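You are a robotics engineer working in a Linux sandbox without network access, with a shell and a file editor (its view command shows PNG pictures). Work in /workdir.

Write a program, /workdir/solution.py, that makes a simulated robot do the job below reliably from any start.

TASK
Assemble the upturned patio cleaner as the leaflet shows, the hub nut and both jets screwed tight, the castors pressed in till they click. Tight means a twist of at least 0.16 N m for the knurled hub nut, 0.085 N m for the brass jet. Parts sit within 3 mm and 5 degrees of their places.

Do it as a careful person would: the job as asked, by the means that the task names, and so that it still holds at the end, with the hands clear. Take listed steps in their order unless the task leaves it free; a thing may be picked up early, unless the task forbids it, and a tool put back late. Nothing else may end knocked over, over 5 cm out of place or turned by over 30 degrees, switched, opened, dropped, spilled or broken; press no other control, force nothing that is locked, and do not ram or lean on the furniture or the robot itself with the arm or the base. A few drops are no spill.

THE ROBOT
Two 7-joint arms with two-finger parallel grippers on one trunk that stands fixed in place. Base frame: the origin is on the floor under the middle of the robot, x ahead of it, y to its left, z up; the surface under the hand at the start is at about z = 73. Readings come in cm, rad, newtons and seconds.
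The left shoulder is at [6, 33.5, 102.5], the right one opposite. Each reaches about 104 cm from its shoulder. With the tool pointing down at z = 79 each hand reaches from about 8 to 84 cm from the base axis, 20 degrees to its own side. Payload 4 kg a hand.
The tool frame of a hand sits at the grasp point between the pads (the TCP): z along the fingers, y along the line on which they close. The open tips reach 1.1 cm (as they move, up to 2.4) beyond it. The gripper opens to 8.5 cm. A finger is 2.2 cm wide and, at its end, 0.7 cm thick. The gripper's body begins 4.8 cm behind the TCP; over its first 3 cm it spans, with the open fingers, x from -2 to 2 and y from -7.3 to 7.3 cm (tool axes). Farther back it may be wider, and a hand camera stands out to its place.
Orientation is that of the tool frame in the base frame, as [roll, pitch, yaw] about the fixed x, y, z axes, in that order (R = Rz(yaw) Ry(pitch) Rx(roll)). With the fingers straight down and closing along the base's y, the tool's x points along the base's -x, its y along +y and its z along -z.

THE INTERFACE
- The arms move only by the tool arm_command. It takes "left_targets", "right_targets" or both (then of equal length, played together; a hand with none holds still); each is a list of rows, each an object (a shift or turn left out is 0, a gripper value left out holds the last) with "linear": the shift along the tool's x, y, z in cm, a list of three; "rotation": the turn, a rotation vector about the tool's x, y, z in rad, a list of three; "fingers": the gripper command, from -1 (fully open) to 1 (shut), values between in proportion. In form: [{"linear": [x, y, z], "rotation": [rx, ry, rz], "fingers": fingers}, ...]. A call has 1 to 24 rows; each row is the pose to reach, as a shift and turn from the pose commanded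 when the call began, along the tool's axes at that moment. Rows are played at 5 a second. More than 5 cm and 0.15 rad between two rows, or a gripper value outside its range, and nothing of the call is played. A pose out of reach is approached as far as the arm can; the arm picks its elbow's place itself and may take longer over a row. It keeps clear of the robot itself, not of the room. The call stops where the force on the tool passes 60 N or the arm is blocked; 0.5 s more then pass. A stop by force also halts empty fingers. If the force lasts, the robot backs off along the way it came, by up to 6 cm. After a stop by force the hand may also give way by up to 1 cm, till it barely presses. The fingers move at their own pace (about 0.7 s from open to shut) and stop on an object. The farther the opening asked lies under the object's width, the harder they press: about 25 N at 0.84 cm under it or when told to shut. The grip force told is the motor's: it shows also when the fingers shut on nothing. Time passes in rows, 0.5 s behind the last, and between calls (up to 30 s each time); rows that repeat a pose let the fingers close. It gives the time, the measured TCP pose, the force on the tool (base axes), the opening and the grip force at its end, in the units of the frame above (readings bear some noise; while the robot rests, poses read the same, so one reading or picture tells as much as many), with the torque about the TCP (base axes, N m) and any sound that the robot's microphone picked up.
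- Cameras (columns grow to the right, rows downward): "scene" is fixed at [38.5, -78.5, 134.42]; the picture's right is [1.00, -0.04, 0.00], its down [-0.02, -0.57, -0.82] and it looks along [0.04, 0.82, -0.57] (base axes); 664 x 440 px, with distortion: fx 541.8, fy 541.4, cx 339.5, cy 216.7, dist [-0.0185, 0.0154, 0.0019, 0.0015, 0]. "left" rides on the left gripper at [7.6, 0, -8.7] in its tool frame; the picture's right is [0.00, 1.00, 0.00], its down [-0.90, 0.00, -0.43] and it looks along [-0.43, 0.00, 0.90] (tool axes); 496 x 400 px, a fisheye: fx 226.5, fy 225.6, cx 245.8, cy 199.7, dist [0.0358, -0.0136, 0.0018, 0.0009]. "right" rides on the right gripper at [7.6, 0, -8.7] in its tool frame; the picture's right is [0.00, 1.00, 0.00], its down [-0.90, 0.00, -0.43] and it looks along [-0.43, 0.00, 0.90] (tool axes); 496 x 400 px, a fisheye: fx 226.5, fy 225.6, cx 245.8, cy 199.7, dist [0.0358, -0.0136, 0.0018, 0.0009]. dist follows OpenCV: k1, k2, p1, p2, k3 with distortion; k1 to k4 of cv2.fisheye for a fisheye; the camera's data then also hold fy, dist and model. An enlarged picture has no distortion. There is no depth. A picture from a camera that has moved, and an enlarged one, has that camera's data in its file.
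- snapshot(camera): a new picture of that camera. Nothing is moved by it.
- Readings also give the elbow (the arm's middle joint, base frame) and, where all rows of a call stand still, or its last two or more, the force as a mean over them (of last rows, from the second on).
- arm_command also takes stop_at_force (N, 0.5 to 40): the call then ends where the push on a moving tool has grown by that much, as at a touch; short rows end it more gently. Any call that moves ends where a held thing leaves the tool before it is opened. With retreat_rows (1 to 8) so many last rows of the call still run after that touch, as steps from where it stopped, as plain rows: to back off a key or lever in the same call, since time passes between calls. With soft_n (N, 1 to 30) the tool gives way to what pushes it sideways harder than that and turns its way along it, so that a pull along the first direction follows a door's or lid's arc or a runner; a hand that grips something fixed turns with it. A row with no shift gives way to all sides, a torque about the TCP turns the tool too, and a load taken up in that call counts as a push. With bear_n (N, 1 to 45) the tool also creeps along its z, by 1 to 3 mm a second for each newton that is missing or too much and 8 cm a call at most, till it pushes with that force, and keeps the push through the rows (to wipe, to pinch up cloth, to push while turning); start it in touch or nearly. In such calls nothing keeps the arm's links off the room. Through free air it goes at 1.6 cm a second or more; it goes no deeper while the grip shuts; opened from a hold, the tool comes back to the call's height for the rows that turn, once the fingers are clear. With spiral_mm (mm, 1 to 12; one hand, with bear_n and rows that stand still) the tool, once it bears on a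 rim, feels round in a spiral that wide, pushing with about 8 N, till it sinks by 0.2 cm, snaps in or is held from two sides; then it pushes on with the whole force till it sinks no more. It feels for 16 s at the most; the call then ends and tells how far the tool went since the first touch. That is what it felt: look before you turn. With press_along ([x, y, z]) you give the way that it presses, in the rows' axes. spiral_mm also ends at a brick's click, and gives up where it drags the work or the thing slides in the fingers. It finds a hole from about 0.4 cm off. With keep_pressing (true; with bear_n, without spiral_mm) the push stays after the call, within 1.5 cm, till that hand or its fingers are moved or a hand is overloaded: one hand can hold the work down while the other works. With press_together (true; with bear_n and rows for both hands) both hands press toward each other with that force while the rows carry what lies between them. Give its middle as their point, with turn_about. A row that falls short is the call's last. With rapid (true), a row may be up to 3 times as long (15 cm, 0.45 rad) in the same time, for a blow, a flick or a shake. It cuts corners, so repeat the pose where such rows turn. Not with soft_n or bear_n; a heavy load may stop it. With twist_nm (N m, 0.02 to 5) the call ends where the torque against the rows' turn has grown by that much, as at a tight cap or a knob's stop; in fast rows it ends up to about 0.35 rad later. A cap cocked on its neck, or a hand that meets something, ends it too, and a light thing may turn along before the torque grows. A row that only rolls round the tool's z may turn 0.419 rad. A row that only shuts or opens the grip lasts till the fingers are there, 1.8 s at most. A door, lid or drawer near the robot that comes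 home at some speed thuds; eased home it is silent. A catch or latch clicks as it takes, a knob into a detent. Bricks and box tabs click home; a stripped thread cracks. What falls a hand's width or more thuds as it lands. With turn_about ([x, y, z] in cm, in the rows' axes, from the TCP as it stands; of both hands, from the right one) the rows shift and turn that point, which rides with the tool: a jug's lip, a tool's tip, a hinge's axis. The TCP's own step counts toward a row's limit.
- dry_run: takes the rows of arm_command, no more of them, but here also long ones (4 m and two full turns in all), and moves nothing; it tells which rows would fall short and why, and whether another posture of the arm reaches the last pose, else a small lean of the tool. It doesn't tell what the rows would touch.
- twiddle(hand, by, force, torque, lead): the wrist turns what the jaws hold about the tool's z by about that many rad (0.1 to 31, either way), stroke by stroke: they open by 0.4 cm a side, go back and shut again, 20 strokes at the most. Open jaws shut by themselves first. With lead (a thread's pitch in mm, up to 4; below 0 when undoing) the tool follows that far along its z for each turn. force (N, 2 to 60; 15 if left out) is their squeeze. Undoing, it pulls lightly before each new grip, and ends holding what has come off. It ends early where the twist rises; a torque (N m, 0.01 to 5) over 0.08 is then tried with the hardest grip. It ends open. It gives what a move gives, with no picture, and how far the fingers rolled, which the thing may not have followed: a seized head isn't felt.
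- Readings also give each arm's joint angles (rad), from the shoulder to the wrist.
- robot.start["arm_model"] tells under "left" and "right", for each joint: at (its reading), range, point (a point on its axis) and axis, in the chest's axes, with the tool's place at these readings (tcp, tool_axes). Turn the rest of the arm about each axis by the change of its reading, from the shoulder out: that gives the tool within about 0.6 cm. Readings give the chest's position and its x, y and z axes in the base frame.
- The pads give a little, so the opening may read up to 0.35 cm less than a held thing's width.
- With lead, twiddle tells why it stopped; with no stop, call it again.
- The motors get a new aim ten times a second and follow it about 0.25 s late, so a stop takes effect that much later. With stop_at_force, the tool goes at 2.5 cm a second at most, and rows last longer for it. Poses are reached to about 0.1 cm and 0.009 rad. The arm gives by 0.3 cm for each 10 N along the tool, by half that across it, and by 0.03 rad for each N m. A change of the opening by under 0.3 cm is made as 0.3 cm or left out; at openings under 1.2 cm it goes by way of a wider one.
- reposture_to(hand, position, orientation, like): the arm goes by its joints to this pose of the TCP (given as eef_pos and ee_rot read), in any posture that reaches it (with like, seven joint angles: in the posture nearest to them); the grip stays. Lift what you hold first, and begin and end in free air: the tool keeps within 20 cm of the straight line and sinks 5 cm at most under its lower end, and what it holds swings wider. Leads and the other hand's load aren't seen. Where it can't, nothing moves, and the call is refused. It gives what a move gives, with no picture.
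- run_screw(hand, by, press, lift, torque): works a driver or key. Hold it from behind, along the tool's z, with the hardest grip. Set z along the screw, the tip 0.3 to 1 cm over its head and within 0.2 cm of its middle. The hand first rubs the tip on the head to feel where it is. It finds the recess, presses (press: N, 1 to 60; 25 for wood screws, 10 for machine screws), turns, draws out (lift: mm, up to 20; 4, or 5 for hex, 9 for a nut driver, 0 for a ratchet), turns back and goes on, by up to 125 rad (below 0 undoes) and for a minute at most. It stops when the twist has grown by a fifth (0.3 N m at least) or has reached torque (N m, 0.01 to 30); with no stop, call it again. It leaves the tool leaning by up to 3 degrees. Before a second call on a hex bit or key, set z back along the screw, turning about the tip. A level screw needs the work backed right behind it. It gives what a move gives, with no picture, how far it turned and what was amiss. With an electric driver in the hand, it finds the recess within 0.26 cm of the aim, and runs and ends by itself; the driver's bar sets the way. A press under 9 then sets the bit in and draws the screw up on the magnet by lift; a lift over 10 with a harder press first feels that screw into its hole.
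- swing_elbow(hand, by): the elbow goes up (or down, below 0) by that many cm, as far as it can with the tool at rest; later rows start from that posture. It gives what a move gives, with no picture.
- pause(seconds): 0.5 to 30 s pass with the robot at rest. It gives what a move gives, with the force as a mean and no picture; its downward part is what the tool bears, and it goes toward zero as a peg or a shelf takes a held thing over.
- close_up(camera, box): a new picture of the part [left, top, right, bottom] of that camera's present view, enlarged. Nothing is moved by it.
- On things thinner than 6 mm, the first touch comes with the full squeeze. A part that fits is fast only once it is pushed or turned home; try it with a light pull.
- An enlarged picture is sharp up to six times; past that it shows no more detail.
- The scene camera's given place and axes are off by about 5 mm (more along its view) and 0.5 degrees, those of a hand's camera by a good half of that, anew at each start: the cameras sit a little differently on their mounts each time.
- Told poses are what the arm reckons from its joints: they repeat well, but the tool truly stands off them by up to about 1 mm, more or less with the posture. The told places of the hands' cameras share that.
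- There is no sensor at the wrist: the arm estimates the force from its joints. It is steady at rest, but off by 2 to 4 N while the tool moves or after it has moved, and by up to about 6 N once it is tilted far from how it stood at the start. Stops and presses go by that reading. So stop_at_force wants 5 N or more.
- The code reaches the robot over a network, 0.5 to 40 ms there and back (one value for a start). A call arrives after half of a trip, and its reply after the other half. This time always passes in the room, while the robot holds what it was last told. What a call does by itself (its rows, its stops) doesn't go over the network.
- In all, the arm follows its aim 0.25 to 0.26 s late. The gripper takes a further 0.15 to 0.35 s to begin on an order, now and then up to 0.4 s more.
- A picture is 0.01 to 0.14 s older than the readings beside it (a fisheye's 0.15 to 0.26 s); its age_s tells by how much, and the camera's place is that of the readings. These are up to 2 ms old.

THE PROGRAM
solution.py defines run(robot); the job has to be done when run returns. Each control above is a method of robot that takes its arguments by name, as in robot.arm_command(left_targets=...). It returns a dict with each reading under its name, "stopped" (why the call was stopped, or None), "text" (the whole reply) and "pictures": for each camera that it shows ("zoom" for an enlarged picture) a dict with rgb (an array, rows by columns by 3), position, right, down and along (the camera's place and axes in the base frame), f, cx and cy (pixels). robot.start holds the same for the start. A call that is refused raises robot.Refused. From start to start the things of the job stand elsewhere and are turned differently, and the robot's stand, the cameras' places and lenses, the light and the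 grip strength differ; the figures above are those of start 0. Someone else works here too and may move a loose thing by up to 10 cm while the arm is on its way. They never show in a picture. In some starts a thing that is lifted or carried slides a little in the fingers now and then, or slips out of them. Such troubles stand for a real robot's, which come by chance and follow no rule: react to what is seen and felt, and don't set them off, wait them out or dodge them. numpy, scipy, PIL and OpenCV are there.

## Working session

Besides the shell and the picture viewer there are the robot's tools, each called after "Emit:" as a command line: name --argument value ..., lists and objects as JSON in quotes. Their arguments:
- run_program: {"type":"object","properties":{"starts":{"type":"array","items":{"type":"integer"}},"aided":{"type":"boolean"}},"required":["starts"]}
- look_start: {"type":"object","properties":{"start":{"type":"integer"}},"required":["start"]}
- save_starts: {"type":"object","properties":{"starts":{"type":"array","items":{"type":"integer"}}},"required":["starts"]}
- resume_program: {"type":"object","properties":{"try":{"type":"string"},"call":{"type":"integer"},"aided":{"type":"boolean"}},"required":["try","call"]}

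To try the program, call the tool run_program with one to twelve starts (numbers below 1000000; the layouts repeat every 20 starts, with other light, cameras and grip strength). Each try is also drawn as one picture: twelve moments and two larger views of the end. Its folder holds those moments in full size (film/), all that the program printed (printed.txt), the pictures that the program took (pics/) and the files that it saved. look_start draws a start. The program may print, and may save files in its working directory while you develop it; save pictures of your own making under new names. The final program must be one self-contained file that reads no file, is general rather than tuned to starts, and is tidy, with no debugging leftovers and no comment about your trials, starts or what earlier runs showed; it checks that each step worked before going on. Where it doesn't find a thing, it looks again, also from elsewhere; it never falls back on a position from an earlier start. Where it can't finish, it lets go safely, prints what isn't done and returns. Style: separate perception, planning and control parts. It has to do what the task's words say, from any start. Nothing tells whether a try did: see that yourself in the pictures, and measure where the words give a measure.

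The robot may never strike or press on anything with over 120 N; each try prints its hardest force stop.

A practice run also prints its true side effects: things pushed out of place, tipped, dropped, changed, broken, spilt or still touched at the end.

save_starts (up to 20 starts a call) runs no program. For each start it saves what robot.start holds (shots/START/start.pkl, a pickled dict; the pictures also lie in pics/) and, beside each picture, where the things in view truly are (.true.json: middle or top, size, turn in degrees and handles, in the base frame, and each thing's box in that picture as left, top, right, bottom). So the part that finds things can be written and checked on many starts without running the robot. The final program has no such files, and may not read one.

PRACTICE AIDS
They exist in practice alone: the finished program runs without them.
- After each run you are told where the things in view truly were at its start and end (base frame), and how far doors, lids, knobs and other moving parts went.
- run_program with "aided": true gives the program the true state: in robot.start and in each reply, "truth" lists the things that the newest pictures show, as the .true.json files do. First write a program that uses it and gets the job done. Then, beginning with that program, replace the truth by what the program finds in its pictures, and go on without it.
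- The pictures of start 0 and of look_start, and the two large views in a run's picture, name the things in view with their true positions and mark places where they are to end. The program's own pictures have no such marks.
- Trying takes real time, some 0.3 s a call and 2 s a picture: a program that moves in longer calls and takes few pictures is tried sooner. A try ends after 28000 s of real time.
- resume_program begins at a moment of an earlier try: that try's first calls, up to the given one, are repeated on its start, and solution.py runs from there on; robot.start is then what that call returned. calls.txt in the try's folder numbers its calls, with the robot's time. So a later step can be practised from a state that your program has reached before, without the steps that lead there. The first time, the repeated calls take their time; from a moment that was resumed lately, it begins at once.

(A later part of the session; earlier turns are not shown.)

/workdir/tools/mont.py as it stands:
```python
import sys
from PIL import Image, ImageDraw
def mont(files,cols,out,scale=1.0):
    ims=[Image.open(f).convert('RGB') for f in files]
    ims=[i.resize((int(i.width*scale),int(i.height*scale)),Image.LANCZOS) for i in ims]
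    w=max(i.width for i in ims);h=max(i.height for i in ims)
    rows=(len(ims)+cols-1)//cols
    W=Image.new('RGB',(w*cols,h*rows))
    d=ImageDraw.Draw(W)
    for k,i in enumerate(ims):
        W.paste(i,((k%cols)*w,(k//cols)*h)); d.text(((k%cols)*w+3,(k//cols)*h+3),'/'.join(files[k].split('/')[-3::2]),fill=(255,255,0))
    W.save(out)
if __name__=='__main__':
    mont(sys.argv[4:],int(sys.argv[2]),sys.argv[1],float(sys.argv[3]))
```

View /tmp/m.png

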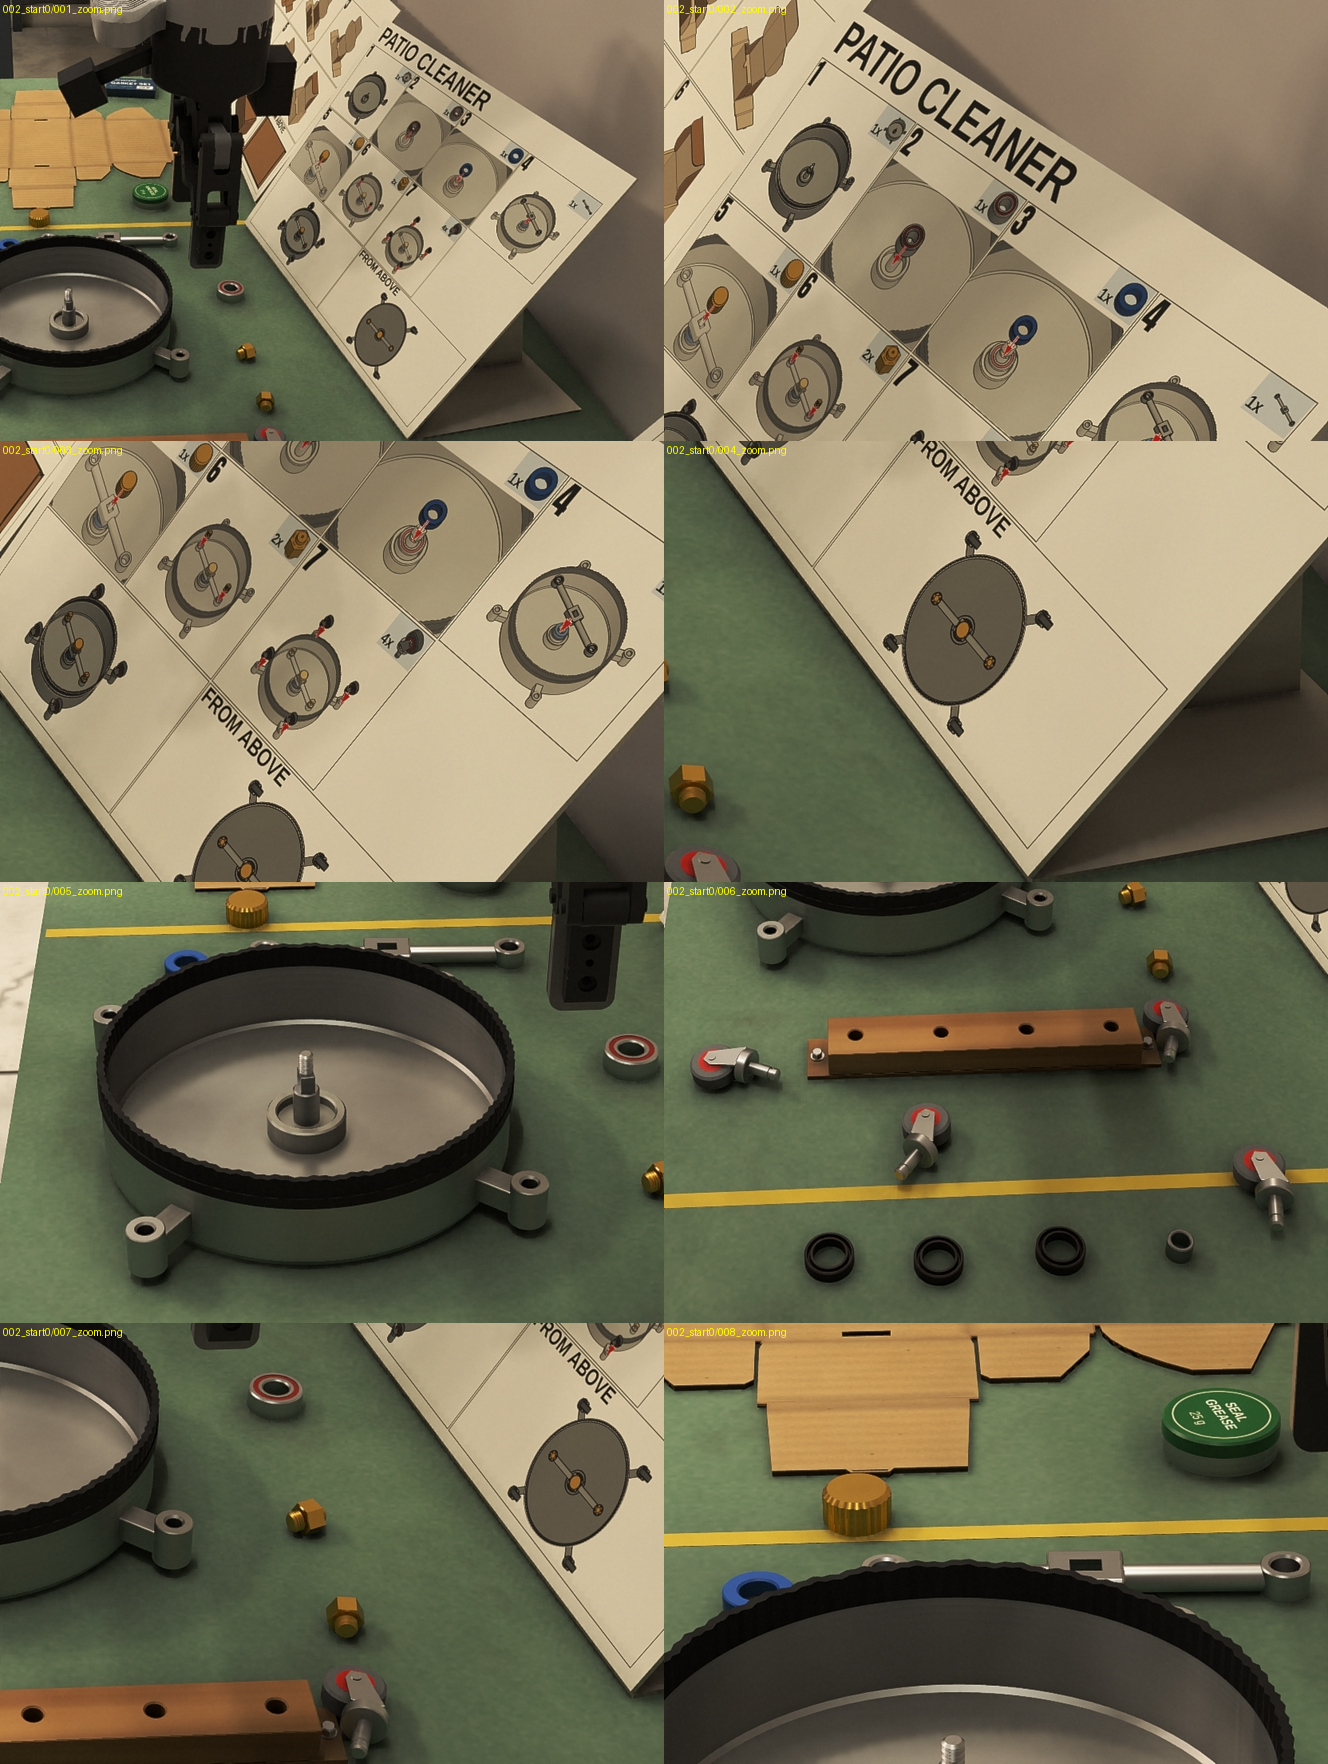

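View /tmp/m2.png

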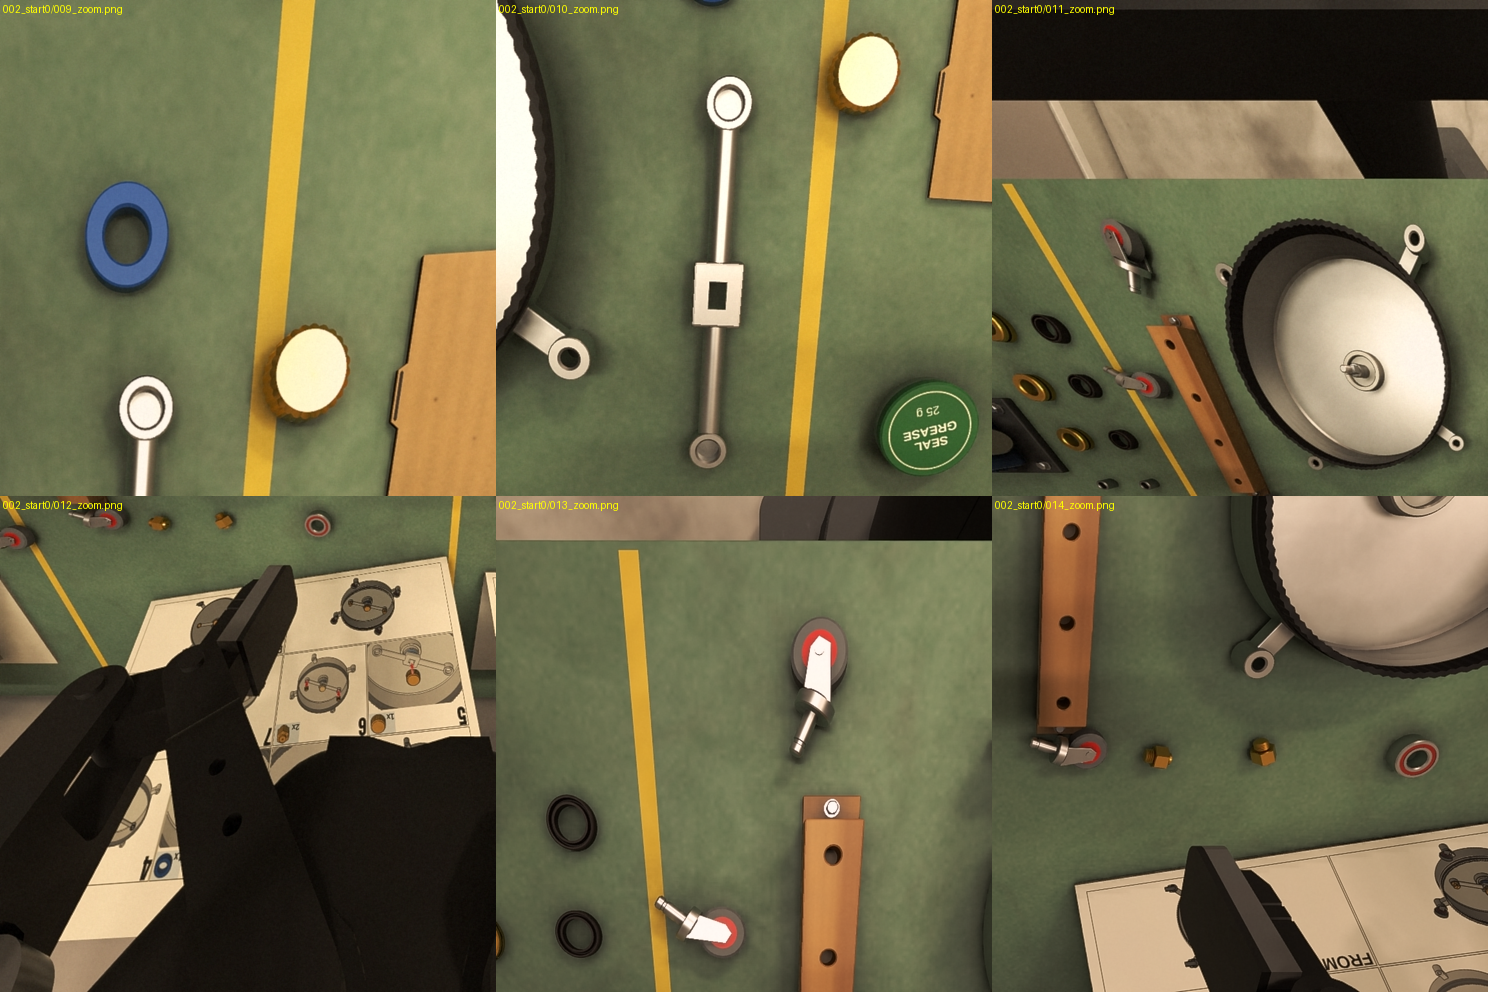

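View /workdir/runs/002_start0/film.png

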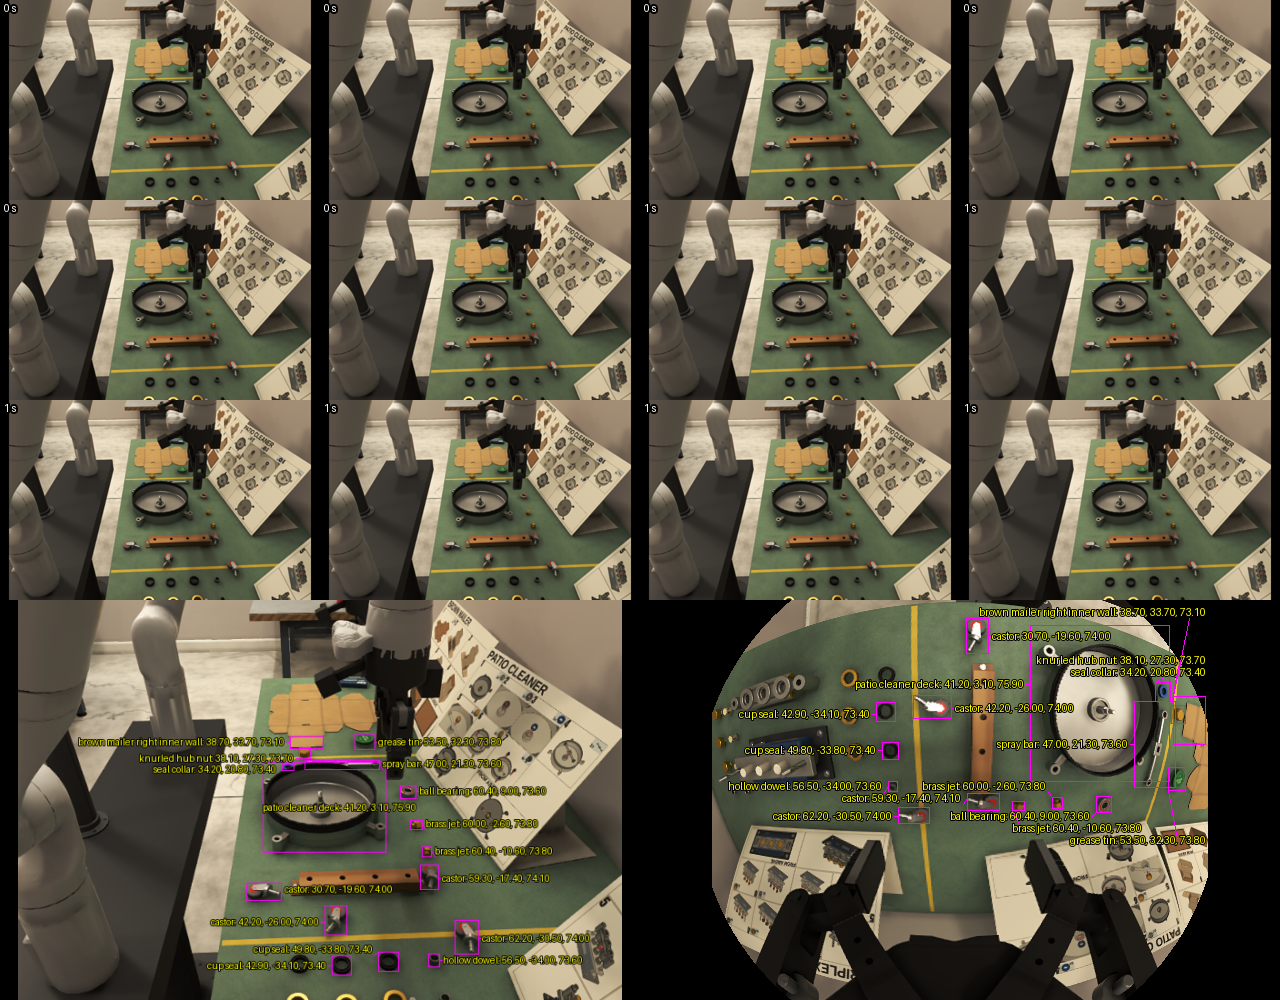

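```bash
cd /workdir; cat > tools/lay.py <<'E'
import json,glob,pickle
def truth(s):
    T={}
    for f in glob.glob(f'/workdir/shots/{s}/pics/*.true.json'):
        for t in json.load(open(f))['things']:
            T[(t['name'],tuple(t['centre']))]=t
    return sorted(T.values(),key=lambda t:t['name'])
if __name__=='__main__':
  for s in range(20):
    d=pickle.load(open(f'shots/{s}/start.pkl','rb'))
    print('--',s,d['left_eef_pos'],d['right_eef_pos'],d['left_ee_rot'],d['chest position'],d['pictures']['scene']['position'], d['pictures']['left']['f'],d['pictures']['left']['rgb'].shape,d['pictures']['left']['model'])
    o=''
    for t in truth(s):
        if t['name'] in('patio cleaner deck','ball bearing','seal collar','spray bar','knurled hub nut','castor','brass jet','grease tin'):
            o+=f"{t['name'].split()[-1]} {t['centre']} y{t['yaw']:.0f} t{t['tilt']}; "
    print(o)
E
python3 tools/lay.py; python3 - <<'E'
import sys; sys.path.insert(0,'/workdir/tools')
from lay import truth
S={}
for s in range(20):
    for t in truth(s): S.setdefault(t['name'],set()).add(tuple(t.get('size',[])))
print(S)
E
```

```text
-- 0 [50.7, 19.61, 99.0] [49.61, -22.32, 102.05] [-3.141, -0.002, -3.141] [0.0, 0.01, 102.48] [ 38.5  -78.5  134.42] 226.5 (400, 496, 3) fisheye
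bearing [60.4, 9.0, 73.6] y40 t0; jet [60.4, -10.6, 73.8] y171 t90; jet [60.0, -2.6, 73.8] y112 t90; castor [30.7, -19.6, 74.0] y-117 t92; castor [62.2, -30.5, 74.0] y167 t92; castor [59.3, -17.4, 74.1] y159 t95; castor [42.2, -26.0, 74.0] y144 t92; tin [53.5, 32.3, 73.8] y-75 t0; nut [38.1, 27.3, 73.7] y-142 t0; deck [41.2, 3.1, 75.9] y98 t0; collar [34.2, 20.8, 73.4] y63 t0; bar [47.0, 21.3, 73.6] y-2 t0; 
-- 1 [48.65, 33.76, 105.92] [53.19, -11.13, 100.89] [-3.14, 0.0, -3.14] [-0.01, -0.02, 102.48] [  5.17 109.36 153.65] 226.5 (400, 496, 3) fisheye
bearing [51.6, 25.3, 73.6] y-64 t0; jet [32.1, 10.5, 73.8] y63 t90; jet [50.2, -19.1, 73.8] y-130 t90; castor [36.1, -10.2, 74.3] y-11 t100; castor [33.3, -17.3, 74.0] y-159 t92; castor [30.8, -1.6, 74.0] y-105 t92; castor [59.1, -9.2, 74.2] y154 t98; tin [53.5, 42.3, 73.8] y-75 t0; nut [37.6, 26.0, 73.7] y-135 t0; deck [48.0, 8.5, 75.9] y-90 t0; collar [45.7, 41.0, 73.4] y-101 t0; bar [49.2, 31.8, 73.6] y2 t0; 
-- 2 [44.18, 12.87, 108.66] [47.27, -26.86, 103.38] [-3.14, 0.002, 3.142] [-0.0, -0.01, 102.48] [ 24.46  68.65 138.72] 226.5 (400, 496, 3) fisheye
bearing [46.6, 16.3, 73.6] y-97 t0; jet [33.3, -27.2, 73.8] y42 t90; jet [63.2, -16.3, 73.8] y-128 t90; castor [30.5, 4.8, 74.0] y128 t92; castor [30.9, -2.5, 74.0] y-45 t92; castor [29.5, -10.9, 74.0] y126 t92; castor [41.6, -26.0, 74.0] y-146 t92; nut [30.8, 12.8, 73.7] y-49 t0; deck [49.4, 0.4, 75.9] y-86 t0; collar [36.6, 25.7, 73.4] y-150 t0; bar [55.4, 21.9, 73.6] y1 t0; 
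-- 3 [49.58, 22.23, 99.78] [43.57, -14.85, 108.31] [-3.142, 0.0, 3.141] [-0.0, -0.01, 102.49] [ 41.34 -62.88 143.51] 226.5 (400, 496, 3) fisheye
bearing [62.7, 26.3, 73.6] y109 t0; jet [46.4, -19.3, 73.8] y112 t90; jet [67.3, -9.9, 73.8] y140 t90; castor [64.4, -19.0, 74.0] y71 t92; castor [40.4, 18.2, 74.0] y178 t92; castor [54.6, -19.9, 74.0] y85 t92; castor [39.3, -15.8, 74.0] y-20 t92; tin [58.5, 37.3, 73.8] y-75 t0; nut [37.0, 2.1, 73.7] y-65 t0; deck [55.9, 4.6, 75.9] y-88 t0; collar [33.3, -3.6, 73.4] y-65 t0; bar [50.2, 26.6, 73.6] y-175 t0; 
-- 4 [47.83, 35.59, 99.68] [53.32, -10.63, 101.0] [-3.141, 0.0, -3.138] [0.0, -0.01, 102.48] [ 21.95 -62.96 138.01] 226.5 (400, 496, 3) fisheye
bearing [35.4, 34.2, 73.6] y-16 t0; jet [24.7, -1.8, 73.8] y-9 t90; jet [58.6, 5.1, 73.8] y33 t90; castor [28.7, -8.4, 74.0] y135 t84; castor [23.5, 5.6, 74.0] y126 t92; castor [25.1, 14.1, 74.0] y-141 t92; castor [51.4, -6.5, 76.2] y-67 t0; tin [48.5, 42.3, 73.8] y-75 t0; nut [54.9, 34.0, 73.7] y27 t0; deck [43.7, 8.4, 75.9] y-90 t0; collar [40.5, 28.5, 73.4] y24 t0; bar [27.9, 28.7, 73.6] y-97 t0; 
-- 5 [52.68, 32.16, 98.6] [44.61, -11.34, 104.42] [-3.141, 0.0, -3.138] [0.01, -0.01, 102.48] [ 34.34 -56.22 147.66] 226.5 (400, 496, 3) fisheye
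bearing [63.3, 8.0, 73.6] y168 t0; jet [40.6, -16.0, 73.8] y-20 t90; jet [54.7, -14.9, 73.8] y-122 t90; castor [29.7, 1.6, 74.0] y16 t92; castor [29.7, -8.9, 74.0] y10 t92; castor [63.5, -8.4, 74.0] y111 t92; castor [39.5, -6.1, 76.2] y-112 t9; tin [53.5, 42.3, 73.8] y-75 t0; nut [30.8, 16.1, 73.7] y-38 t0; deck [48.0, 8.5, 75.9] y-90 t0; collar [66.8, 31.2, 73.4] y-114 t0; bar [36.7, 31.2, 73.6] y135 t0; 
-- 6 [48.8, 23.89, 103.52] [43.61, -14.77, 108.19] [3.142, 0.0, 3.142] [-0.0, -0.01, 102.47] [ 44.13  65.39 151.28] 226.5 (400, 496, 3) fisheye
bearing [52.6, 24.7, 73.6] y62 t0; jet [40.6, -15.8, 73.8] y-55 t90; jet [50.4, -15.6, 73.8] y-134 t90; castor [35.7, -6.1, 74.0] y31 t92; castor [37.1, 3.2, 74.0] y-96 t92; castor [68.2, -0.5, 74.0] y157 t92; castor [68.4, -16.6, 74.0] y-159 t92; tin [58.5, 42.3, 73.8] y-75 t0; nut [65.5, 27.5, 73.7] y77 t0; deck [53.0, 8.5, 75.9] y-90 t0; collar [69.1, 18.8, 73.4] y170 t0; bar [36.0, 16.7, 73.6] y-90 t0; 
-- 7 [45.28, 8.05, 107.4] [50.84, -36.65, 103.02] [3.141, 0.002, 3.141] [-0.0, -0.02, 102.46] [ 28.81  64.58 135.78] 226.5 (400, 496, 3) fisheye
bearing [52.2, 17.9, 73.6] y92 t0; jet [33.3, -13.5, 73.8] y110 t90; jet [26.8, -27.1, 73.8] y54 t90; castor [45.3, -23.4, 74.0] y-26 t92; castor [48.3, -14.8, 74.0] y-98 t92; castor [25.7, -0.5, 74.0] y-34 t92; castor [56.5, -26.5, 74.0] y-149 t92; nut [26.0, -16.7, 73.7] y-24 t0; deck [44.5, 1.1, 75.9] y-179 t0; collar [41.2, 18.2, 73.4] y-121 t0; bar [35.3, 24.5, 73.6] y177 t0; 
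-- 8 [43.48, 14.93, 105.39] [51.64, -30.98, 98.74] [-3.142, 0.0, -3.141] [-0.01, -0.01, 102.48] [ -5.33  36.38 154.5 ] 226.5 (400, 496, 3) fisheye
bearing [52.8, 17.2, 73.6] y22 t0; jet [62.1, -20.5, 73.8] y-87 t90; jet [32.6, -18.6, 73.8] y67 t90; castor [45.0, -20.0, 74.0] y-103 t92; castor [32.4, -11.9, 74.0] y-43 t92; castor [63.0, -31.8, 74.0] y172 t92; castor [30.4, -24.0, 74.0] y-108 t92; nut [51.1, 9.1, 73.7] y-73 t0; deck [49.8, -5.7, 75.9] y-90 t0; collar [36.5, 9.4, 73.4] y78 t0; bar [36.5, 19.0, 73.6] y176 t0; 
-- 9 [50.06, 21.23, 101.13] [53.56, -28.24, 100.72] [-3.141, 0.0, 3.142] [0.0, -0.01, 102.46] [  7.6  -45.49 153.95] 226.5 (400, 496, 3) fisheye
bearing [29.0, -15.2, 73.6] y-141 t0; jet [28.3, 5.1, 73.8] y20 t90; jet [61.2, 2.2, 73.8] y111 t90; castor [43.1, -27.1, 74.0] y70 t92; castor [51.7, -24.2, 74.0] y-95 t92; castor [65.0, -29.8, 74.0] y125 t92; castor [57.5, -23.7, 74.0] y-132 t92; tin [53.5, 32.3, 73.8] y-75 t0; nut [32.1, 22.1, 73.7] y1 t0; deck [46.4, -1.0, 75.9] y-94 t0; collar [58.6, 22.6, 73.4] y-157 t0; bar [50.1, 14.8, 73.6] y7 t0; 
-- 10 [47.1, 27.02, 106.58] [52.4, -14.13, 99.88] [3.141, 0.0, -3.142] [-0.0, -0.01, 102.48] [  9.49   8.45 171.42] 226.5 (400, 496, 3) fisheye
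bearing [53.3, 29.1, 73.6] y139 t0; jet [44.3, -5.3, 73.8] y104 t90; jet [63.3, -2.1, 73.8] y-115 t90; castor [63.1, 12.4, 74.0] y86 t92; castor [40.8, 23.2, 74.0] y-2 t92; castor [31.6, 18.6, 74.0] y113 t92; castor [58.2, -17.5, 74.0] y-117 t92; nut [31.8, 4.9, 73.7] y-57 t0; deck [48.0, 8.5, 75.9] y-90 t0; collar [29.0, 11.8, 73.4] y55 t0; bar [39.8, 32.3, 73.6] y-23 t0; 
-- 11 [53.48, 9.65, 98.56] [52.55, -34.31, 102.14] [3.142, 0.0, -3.14] [-0.01, -0.01, 102.47] [ 13.9    9.33 173.3 ] 226.5 (400, 496, 3) fisheye
bearing [40.7, 25.9, 73.6] y155 t0; jet [25.0, -7.8, 73.8] y73 t90; jet [54.4, -22.7, 73.8] y3 t90; castor [46.1, -31.7, 74.0] y173 t92; castor [24.0, -1.7, 74.0] y167 t92; castor [27.7, -25.8, 74.0] y-98 t92; castor [38.9, -31.2, 74.0] y-163 t92; tin [48.5, 27.3, 73.8] y-75 t0; nut [30.6, 9.6, 73.7] y-115 t0; deck [42.5, -7.2, 75.9] y-89 t0; collar [41.7, 12.8, 73.4] y145 t0; bar [34.3, 20.1, 73.6] y-2 t0; 
-- 12 [48.84, 23.8, 107.26] [49.17, -23.05, 98.79] [3.142, 0.0, -3.14] [-0.01, 0.0, 102.48] [ 16.47  -2.4  165.1 ] 226.5 (400, 496, 3) fisheye
bearing [61.5, -4.3, 73.6] y102 t0; jet [59.6, -17.3, 73.8] y57 t90; jet [28.8, -8.0, 73.8] y133 t90; castor [31.1, -20.4, 74.0] y28 t92; castor [46.1, -14.1, 74.0] y60 t92; castor [40.5, -25.3, 74.0] y-72 t92; castor [52.8, -22.5, 74.0] y-131 t92; nut [59.2, 5.6, 73.7] y-101 t0; deck [44.4, 3.6, 75.9] y178 t0; collar [63.1, 21.1, 73.4] y-22 t0; bar [48.0, 21.2, 73.6] y-13 t0; 
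-- 13 [49.78, 21.68, 103.48] [50.19, -20.86, 98.09] [-3.142, 0.0, -3.142] [-0.01, -0.02, 102.47] [ 14.97  79.47 131.67] 226.5 (400, 496, 3) fisheye
bearing [53.4, 26.2, 73.6] y-31 t0; jet [51.1, -15.8, 73.8] y-28 t90; jet [38.2, -13.6, 73.8] y-88 t90; castor [35.5, 26.5, 74.0] y61 t92; castor [31.2, -0.8, 74.0] y99 t92; castor [57.5, -12.0, 74.0] y-108 t92; castor [32.1, -12.5, 74.0] y-20 t92; nut [32.3, 15.8, 73.7] y-124 t0; deck [48.8, 7.4, 75.9] y-90 t0; collar [32.2, 6.8, 73.4] y167 t0; bar [44.5, 34.9, 73.6] y11 t0; 
-- 14 [46.44, 28.22, 104.96] [43.89, -13.71, 106.27] [3.141, 0.002, 3.141] [0.0, 0.01, 102.49] [  7.86 100.11 163.13] 226.5 (400, 496, 3) fisheye
bearing [58.0, 25.8, 73.6] y81 t0; jet [51.9, -14.1, 73.8] y-150 t90; jet [39.8, -14.1, 73.8] y61 t90; castor [63.9, -7.3, 74.0] y-91 t92; castor [32.3, -17.4, 74.0] y-113 t92; castor [30.4, -2.0, 74.0] y61 t92; castor [64.1, 7.2, 74.0] y-176 t92; tin [53.5, 42.3, 73.8] y-75 t0; nut [29.3, 15.5, 73.7] y125 t0; deck [48.0, 8.5, 75.9] y-90 t0; collar [50.6, 25.6, 73.4] y-77 t0; bar [42.6, 32.7, 73.6] y173 t0; 
-- 15 [50.11, 20.98, 103.63] [50.78, -19.34, 99.44] [-3.142, 0.0, 3.142] [-0.01, -0.01, 102.47] [ 12.83  67.03 130.68] 226.5 (400, 496, 3) fisheye
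bearing [54.0, 14.3, 73.6] y-115 t0; jet [64.1, -18.2, 73.8] y-3 t90; jet [63.7, -1.2, 73.8] y-146 t90; castor [42.1, 17.2, 74.0] y-131 t92; castor [29.7, -3.7, 74.0] y96 t92; castor [30.6, -24.5, 74.0] y1 t92; castor [52.5, -26.7, 74.0] y-98 t92; tin [53.5, 32.3, 73.8] y-75 t0; nut [62.8, 10.7, 73.7] y-110 t0; deck [47.6, -2.1, 75.9] y-93 t0; collar [42.0, 24.7, 73.4] y145 t0; bar [29.1, 16.2, 73.6] y-100 t0; 
-- 16 [48.91, 23.67, 99.23] [52.35, -14.5, 103.45] [3.142, 0.0, 3.142] [-0.01, -0.02, 102.47] [ 33.17 -70.29 138.7 ] 226.5 (400, 496, 3) fisheye
bearing [59.6, 19.0, 73.6] y82 t0; jet [38.1, -19.2, 73.8] y-134 t90; jet [67.3, -3.4, 73.8] y116 t90; castor [64.8, -12.4, 74.0] y-26 t84; castor [55.9, -21.5, 74.0] y-31 t92; castor [45.9, -20.1, 74.0] y-26 t92; castor [68.0, 13.9, 74.0] y-122 t92; tin [58.5, 37.3, 73.8] y-75 t0; nut [60.4, 24.1, 73.7] y-22 t0; deck [53.0, 3.5, 75.9] y-90 t0; collar [34.1, -2.4, 73.4] y-94 t0; bar [35.7, 21.7, 73.6] y101 t0; 
-- 17 [52.03, 15.88, 100.31] [41.79, -19.16, 108.0] [-3.142, 0.002, -3.138] [-0.01, 0.02, 102.47] [-10.6   12.63 206.47] 226.5 (400, 496, 3) fisheye
bearing [46.5, 21.3, 73.6] y-34 t0; jet [30.4, -26.3, 73.8] y116 t90; jet [26.2, -15.8, 73.8] y-28 t90; castor [59.4, -27.4, 74.0] y-94 t92; castor [27.0, -4.1, 74.0] y-20 t92; castor [24.9, 11.6, 74.0] y-87 t92; castor [40.6, -26.6, 74.0] y22 t92; tin [48.5, 32.3, 73.8] y-75 t0; nut [35.8, 17.9, 73.7] y77 t0; deck [45.7, -2.7, 75.9] y17 t0; collar [54.4, 17.2, 73.4] y75 t0; bar [32.5, 25.8, 73.6] y-1 t0; 
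-- 18 [48.84, 23.91, 102.94] [42.64, -17.17, 107.48] [-3.142, 0.002, 3.142] [0.01, -0.0, 102.49] [ 14.54  -0.62 172.41] 226.5 (400, 496, 3) fisheye
bearing [36.7, 10.8, 73.6] y-19 t0; jet [53.1, -22.9, 73.8] y35 t90; jet [43.9, -20.5, 73.8] y-56 t90; castor [61.2, -22.6, 74.0] y-67 t92; castor [65.2, -12.2, 74.0] y82 t92; castor [34.9, 1.1, 74.0] y-170 t92; castor [36.6, -8.3, 74.0] y141 t92; tin [58.5, 37.3, 73.8] y-75 t0; nut [55.2, 23.6, 73.7] y37 t0; deck [56.6, 6.0, 75.9] y-94 t0; collar [61.4, 22.5, 73.4] y98 t0; bar [38.4, 24.2, 73.6] y-107 t0; 
-- 19 [51.16, 18.46, 102.18] [50.62, -19.8, 105.42] [3.141, 0.002, -3.14] [0.01, 0.01, 102.5] [ -2.61 -40.36 159.52] 226.5 (400, 496, 3) fisheye
bearing [53.8, 14.1, 73.6] y-119 t0; jet [23.7, -21.9, 73.8] y130 t90; jet [26.6, 8.6, 73.8] y158 t90; castor [33.1, -25.0, 74.0] y153 t92; castor [25.1, -10.5, 74.0] y-114 t92; castor [43.8, -27.4, 74.0] y153 t92; castor [58.7, -13.0, 74.0] y-113 t92; tin [48.5, 32.3, 73.8] y-75 t0; nut [47.8, 21.6, 73.7] y106 t0; deck [43.0, -1.5, 75.9] y-90 t0; collar [23.9, -0.1, 73.4] y172 t0; bar [29.7, 19.7, 73.6] y54 t0; 
{'ball bearing': {(3.2, 3.2, 1.3)}, 'brass jet': {(1.8, 1.6, 2.0)}, 'brown mailer right inner wall': {()}, 'castor': {(3.4, 2.2, 5.8)}, 'cup seal': {(2.8, 2.8, 0.8)}, 'grease tin': {(5.0, 5.0, 1.7)}, 'hollow dowel': {(1.5, 1.5, 1.2)}, 'knurled hub nut': {(2.8, 2.8, 1.5)}, 'patio cleaner deck': {(22.5, 22.5, 5.8)}, 'seal collar': {(2.8, 2.8, 0.8)}, 'spray bar': {(17.6, 2.4, 1.2)}, 'leaflet': {(42.0, 19.3, 26.5)}, 'seal retainer': {(3.2, 3.2, 1.0)}, 'brown mailer right back ear': {()}, 'brown mailer right outer wall': {()}, 'brown mailer right wall top': {()}, 'brown mailer right lid wing': {()}}
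```

```bash
cd /workdir; python3 tools/mont.py /tmp/m.png 4 1 $(for i in 0 1 2 3 4 5 7 8; do echo shots/$i/pics/000_right.png shots/$i/pics/000_left.png; done); python3 tools/mont.py /tmp/m2.png 3 1 $(for i in 4 5 12 13 14 15 16 18 19; do echo shots/$i/pics/000_scene.png; done); python3 - <<'E'
import sys; sys.path.insert(0,'/workdir/tools')
from lay import truth
import pickle
for s in range(20):
    for t in truth(s):
        if t['name']=='leaflet': print(s,t)
for s in range(20):
    d=pickle.load(open(f'shots/{s}/start.pkl','rb'))
    print(s,[(d['pictures'][k]['f'],d['pictures'][k]['cx'],d['pictures'][k]['cy'],list(d['pictures'][k]['dist'])[:1]) for k in ('scene','left','right')])
E
```

```text
1 {'name': 'leaflet', 'centre': [78.1, 1.6, 86.3], 'size': [42.0, 19.3, 26.5], 'yaw': -90.0, 'tilt': 0, 'foot_top_z': [73.0, 99.5], 'box': [8, 219, 210, 377]}
4 {'name': 'leaflet', 'centre': [73.7, 1.4, 86.3], 'size': [42.0, 19.3, 26.5], 'yaw': -87.0, 'tilt': 0, 'foot_top_z': [73.0, 99.5], 'box': [-17, 215, 205, 404]}
11 {'name': 'leaflet', 'centre': [69.3, -3.0, 86.3], 'size': [42.0, 19.3, 26.5], 'yaw': -95.0, 'tilt': 0, 'foot_top_z': [73.0, 99.5], 'box': [-4, 179, 319, 397]}
17 {'name': 'leaflet', 'centre': [73.3, 6.2, 86.3], 'size': [42.0, 19.3, 26.5], 'yaw': -92.0, 'tilt': 0, 'foot_top_z': [73.0, 99.5], 'box': [63, 207, 334, 393]}
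19 {'name': 'leaflet', 'centre': [74.9, -8.1, 86.3], 'size': [42.0, 19.3, 26.5], 'yaw': -92.0, 'tilt': 0, 'foot_top_z': [73.0, 99.5], 'box': [-6, 210, 226, 393]}
0 [(541.8, 339.5, 216.7, [np.float64(-0.0185)]), (226.5, 245.8, 199.7, [np.float64(0.0358)]), (226.5, 245.8, 199.7, [np.float64(0.0358)])]
1 [(583.6, 339.5, 216.7, [np.float64(-0.0185)]), (226.5, 245.8, 199.7, [np.float64(0.0358)]), (226.5, 245.8, 199.7, [np.float64(0.0358)])]
2 [(524.8, 339.5, 216.7, [np.float64(-0.0185)]), (226.5, 245.8, 199.7, [np.float64(0.0358)]), (226.5, 245.8, 199.7, [np.float64(0.0358)])]
3 [(551.4, 339.5, 216.7, [np.float64(-0.0185)]), (226.5, 245.8, 199.7, [np.float64(0.0358)]), (226.5, 245.8, 199.7, [np.float64(0.0358)])]
4 [(554.2, 339.5, 216.7, [np.float64(-0.0185)]), (226.5, 245.8, 199.7, [np.float64(0.0358)]), (226.5, 245.8, 199.7, [np.float64(0.0358)])]
5 [(535.2, 339.5, 216.7, [np.float64(-0.0185)]), (226.5, 245.8, 199.7, [np.float64(0.0358)]), (226.5, 245.8, 199.7, [np.float64(0.0358)])]
6 [(558.6, 339.5, 216.7, [np.float64(-0.0185)]), (226.5, 245.8, 199.7, [np.float64(0.0358)]), (226.5, 245.8, 199.7, [np.float64(0.0358)])]
7 [(511.2, 339.5, 216.7, [np.float64(-0.0185)]), (226.5, 245.8, 199.7, [np.float64(0.0358)]), (226.5, 245.8, 199.7, [np.float64(0.0358)])]
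8 [(510.8, 339.5, 216.7, [np.float64(-0.0185)]), (226.5, 245.8, 199.7, [np.float64(0.0358)]), (226.5, 245.8, 199.7, [np.float64(0.0358)])]
9 [(538.1, 339.5, 216.7, [np.float64(-0.0185)]), (226.5, 245.8, 199.7, [np.float64(0.0358)]), (226.5, 245.8, 199.7, [np.float64(0.0358)])]
10 [(429.2, 339.5, 216.7, [np.float64(-0.0185)]), (226.5, 245.8, 199.7, [np.float64(0.0358)]), (226.5, 245.8, 199.7, [np.float64(0.0358)])]
11 [(435.8, 339.5, 216.7, [np.float64(-0.0185)]), (226.5, 245.8, 199.7, [np.float64(0.0358)]), (226.5, 245.8, 199.7, [np.float64(0.0358)])]
12 [(545.8, 339.5, 216.7, [np.float64(-0.0185)]), (226.5, 245.8, 199.7, [np.float64(0.0358)]), (226.5, 245.8, 199.7, [np.float64(0.0358)])]
13 [(566.7, 339.5, 216.7, [np.float64(-0.0185)]), (226.5, 245.8, 199.7, [np.float64(0.0358)]), (226.5, 245.8, 199.7, [np.float64(0.0358)])]
14 [(583.6, 339.5, 216.7, [np.float64(-0.0185)]), (226.5, 245.8, 199.7, [np.float64(0.0358)]), (226.5, 245.8, 199.7, [np.float64(0.0358)])]
15 [(512.8, 339.5, 216.7, [np.float64(-0.0185)]), (226.5, 245.8, 199.7, [np.float64(0.0358)]), (226.5, 245.8, 199.7, [np.float64(0.0358)])]
16 [(583.6, 339.5, 216.7, [np.float64(-0.0185)]), (226.5, 245.8, 199.7, [np.float64(0.0358)]), (226.5, 245.8, 199.7, [np.float64(0.0358)])]
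17 [(583.6, 339.5, 216.7, [np.float64(-0.0185)]), (226.5, 245.8, 199.7, [np.float64(0.0358)]), (226.5, 245.8, 199.7, [np.float64(0.0358)])]
18 [(466.5, 339.5, 216.7, [np.float64(-0.0185)]), (226.5, 245.8, 199.7, [np.float64(0.0358)]), (226.5, 245.8, 199.7, [np.float64(0.0358)])]
19 [(548.0, 339.5, 216.7, [np.float64(-0.0185)]), (226.5, 245.8, 199.7, [np.float64(0.0358)]), (226.5, 245.8, 199.7, [np.float64(0.0358)])]
```

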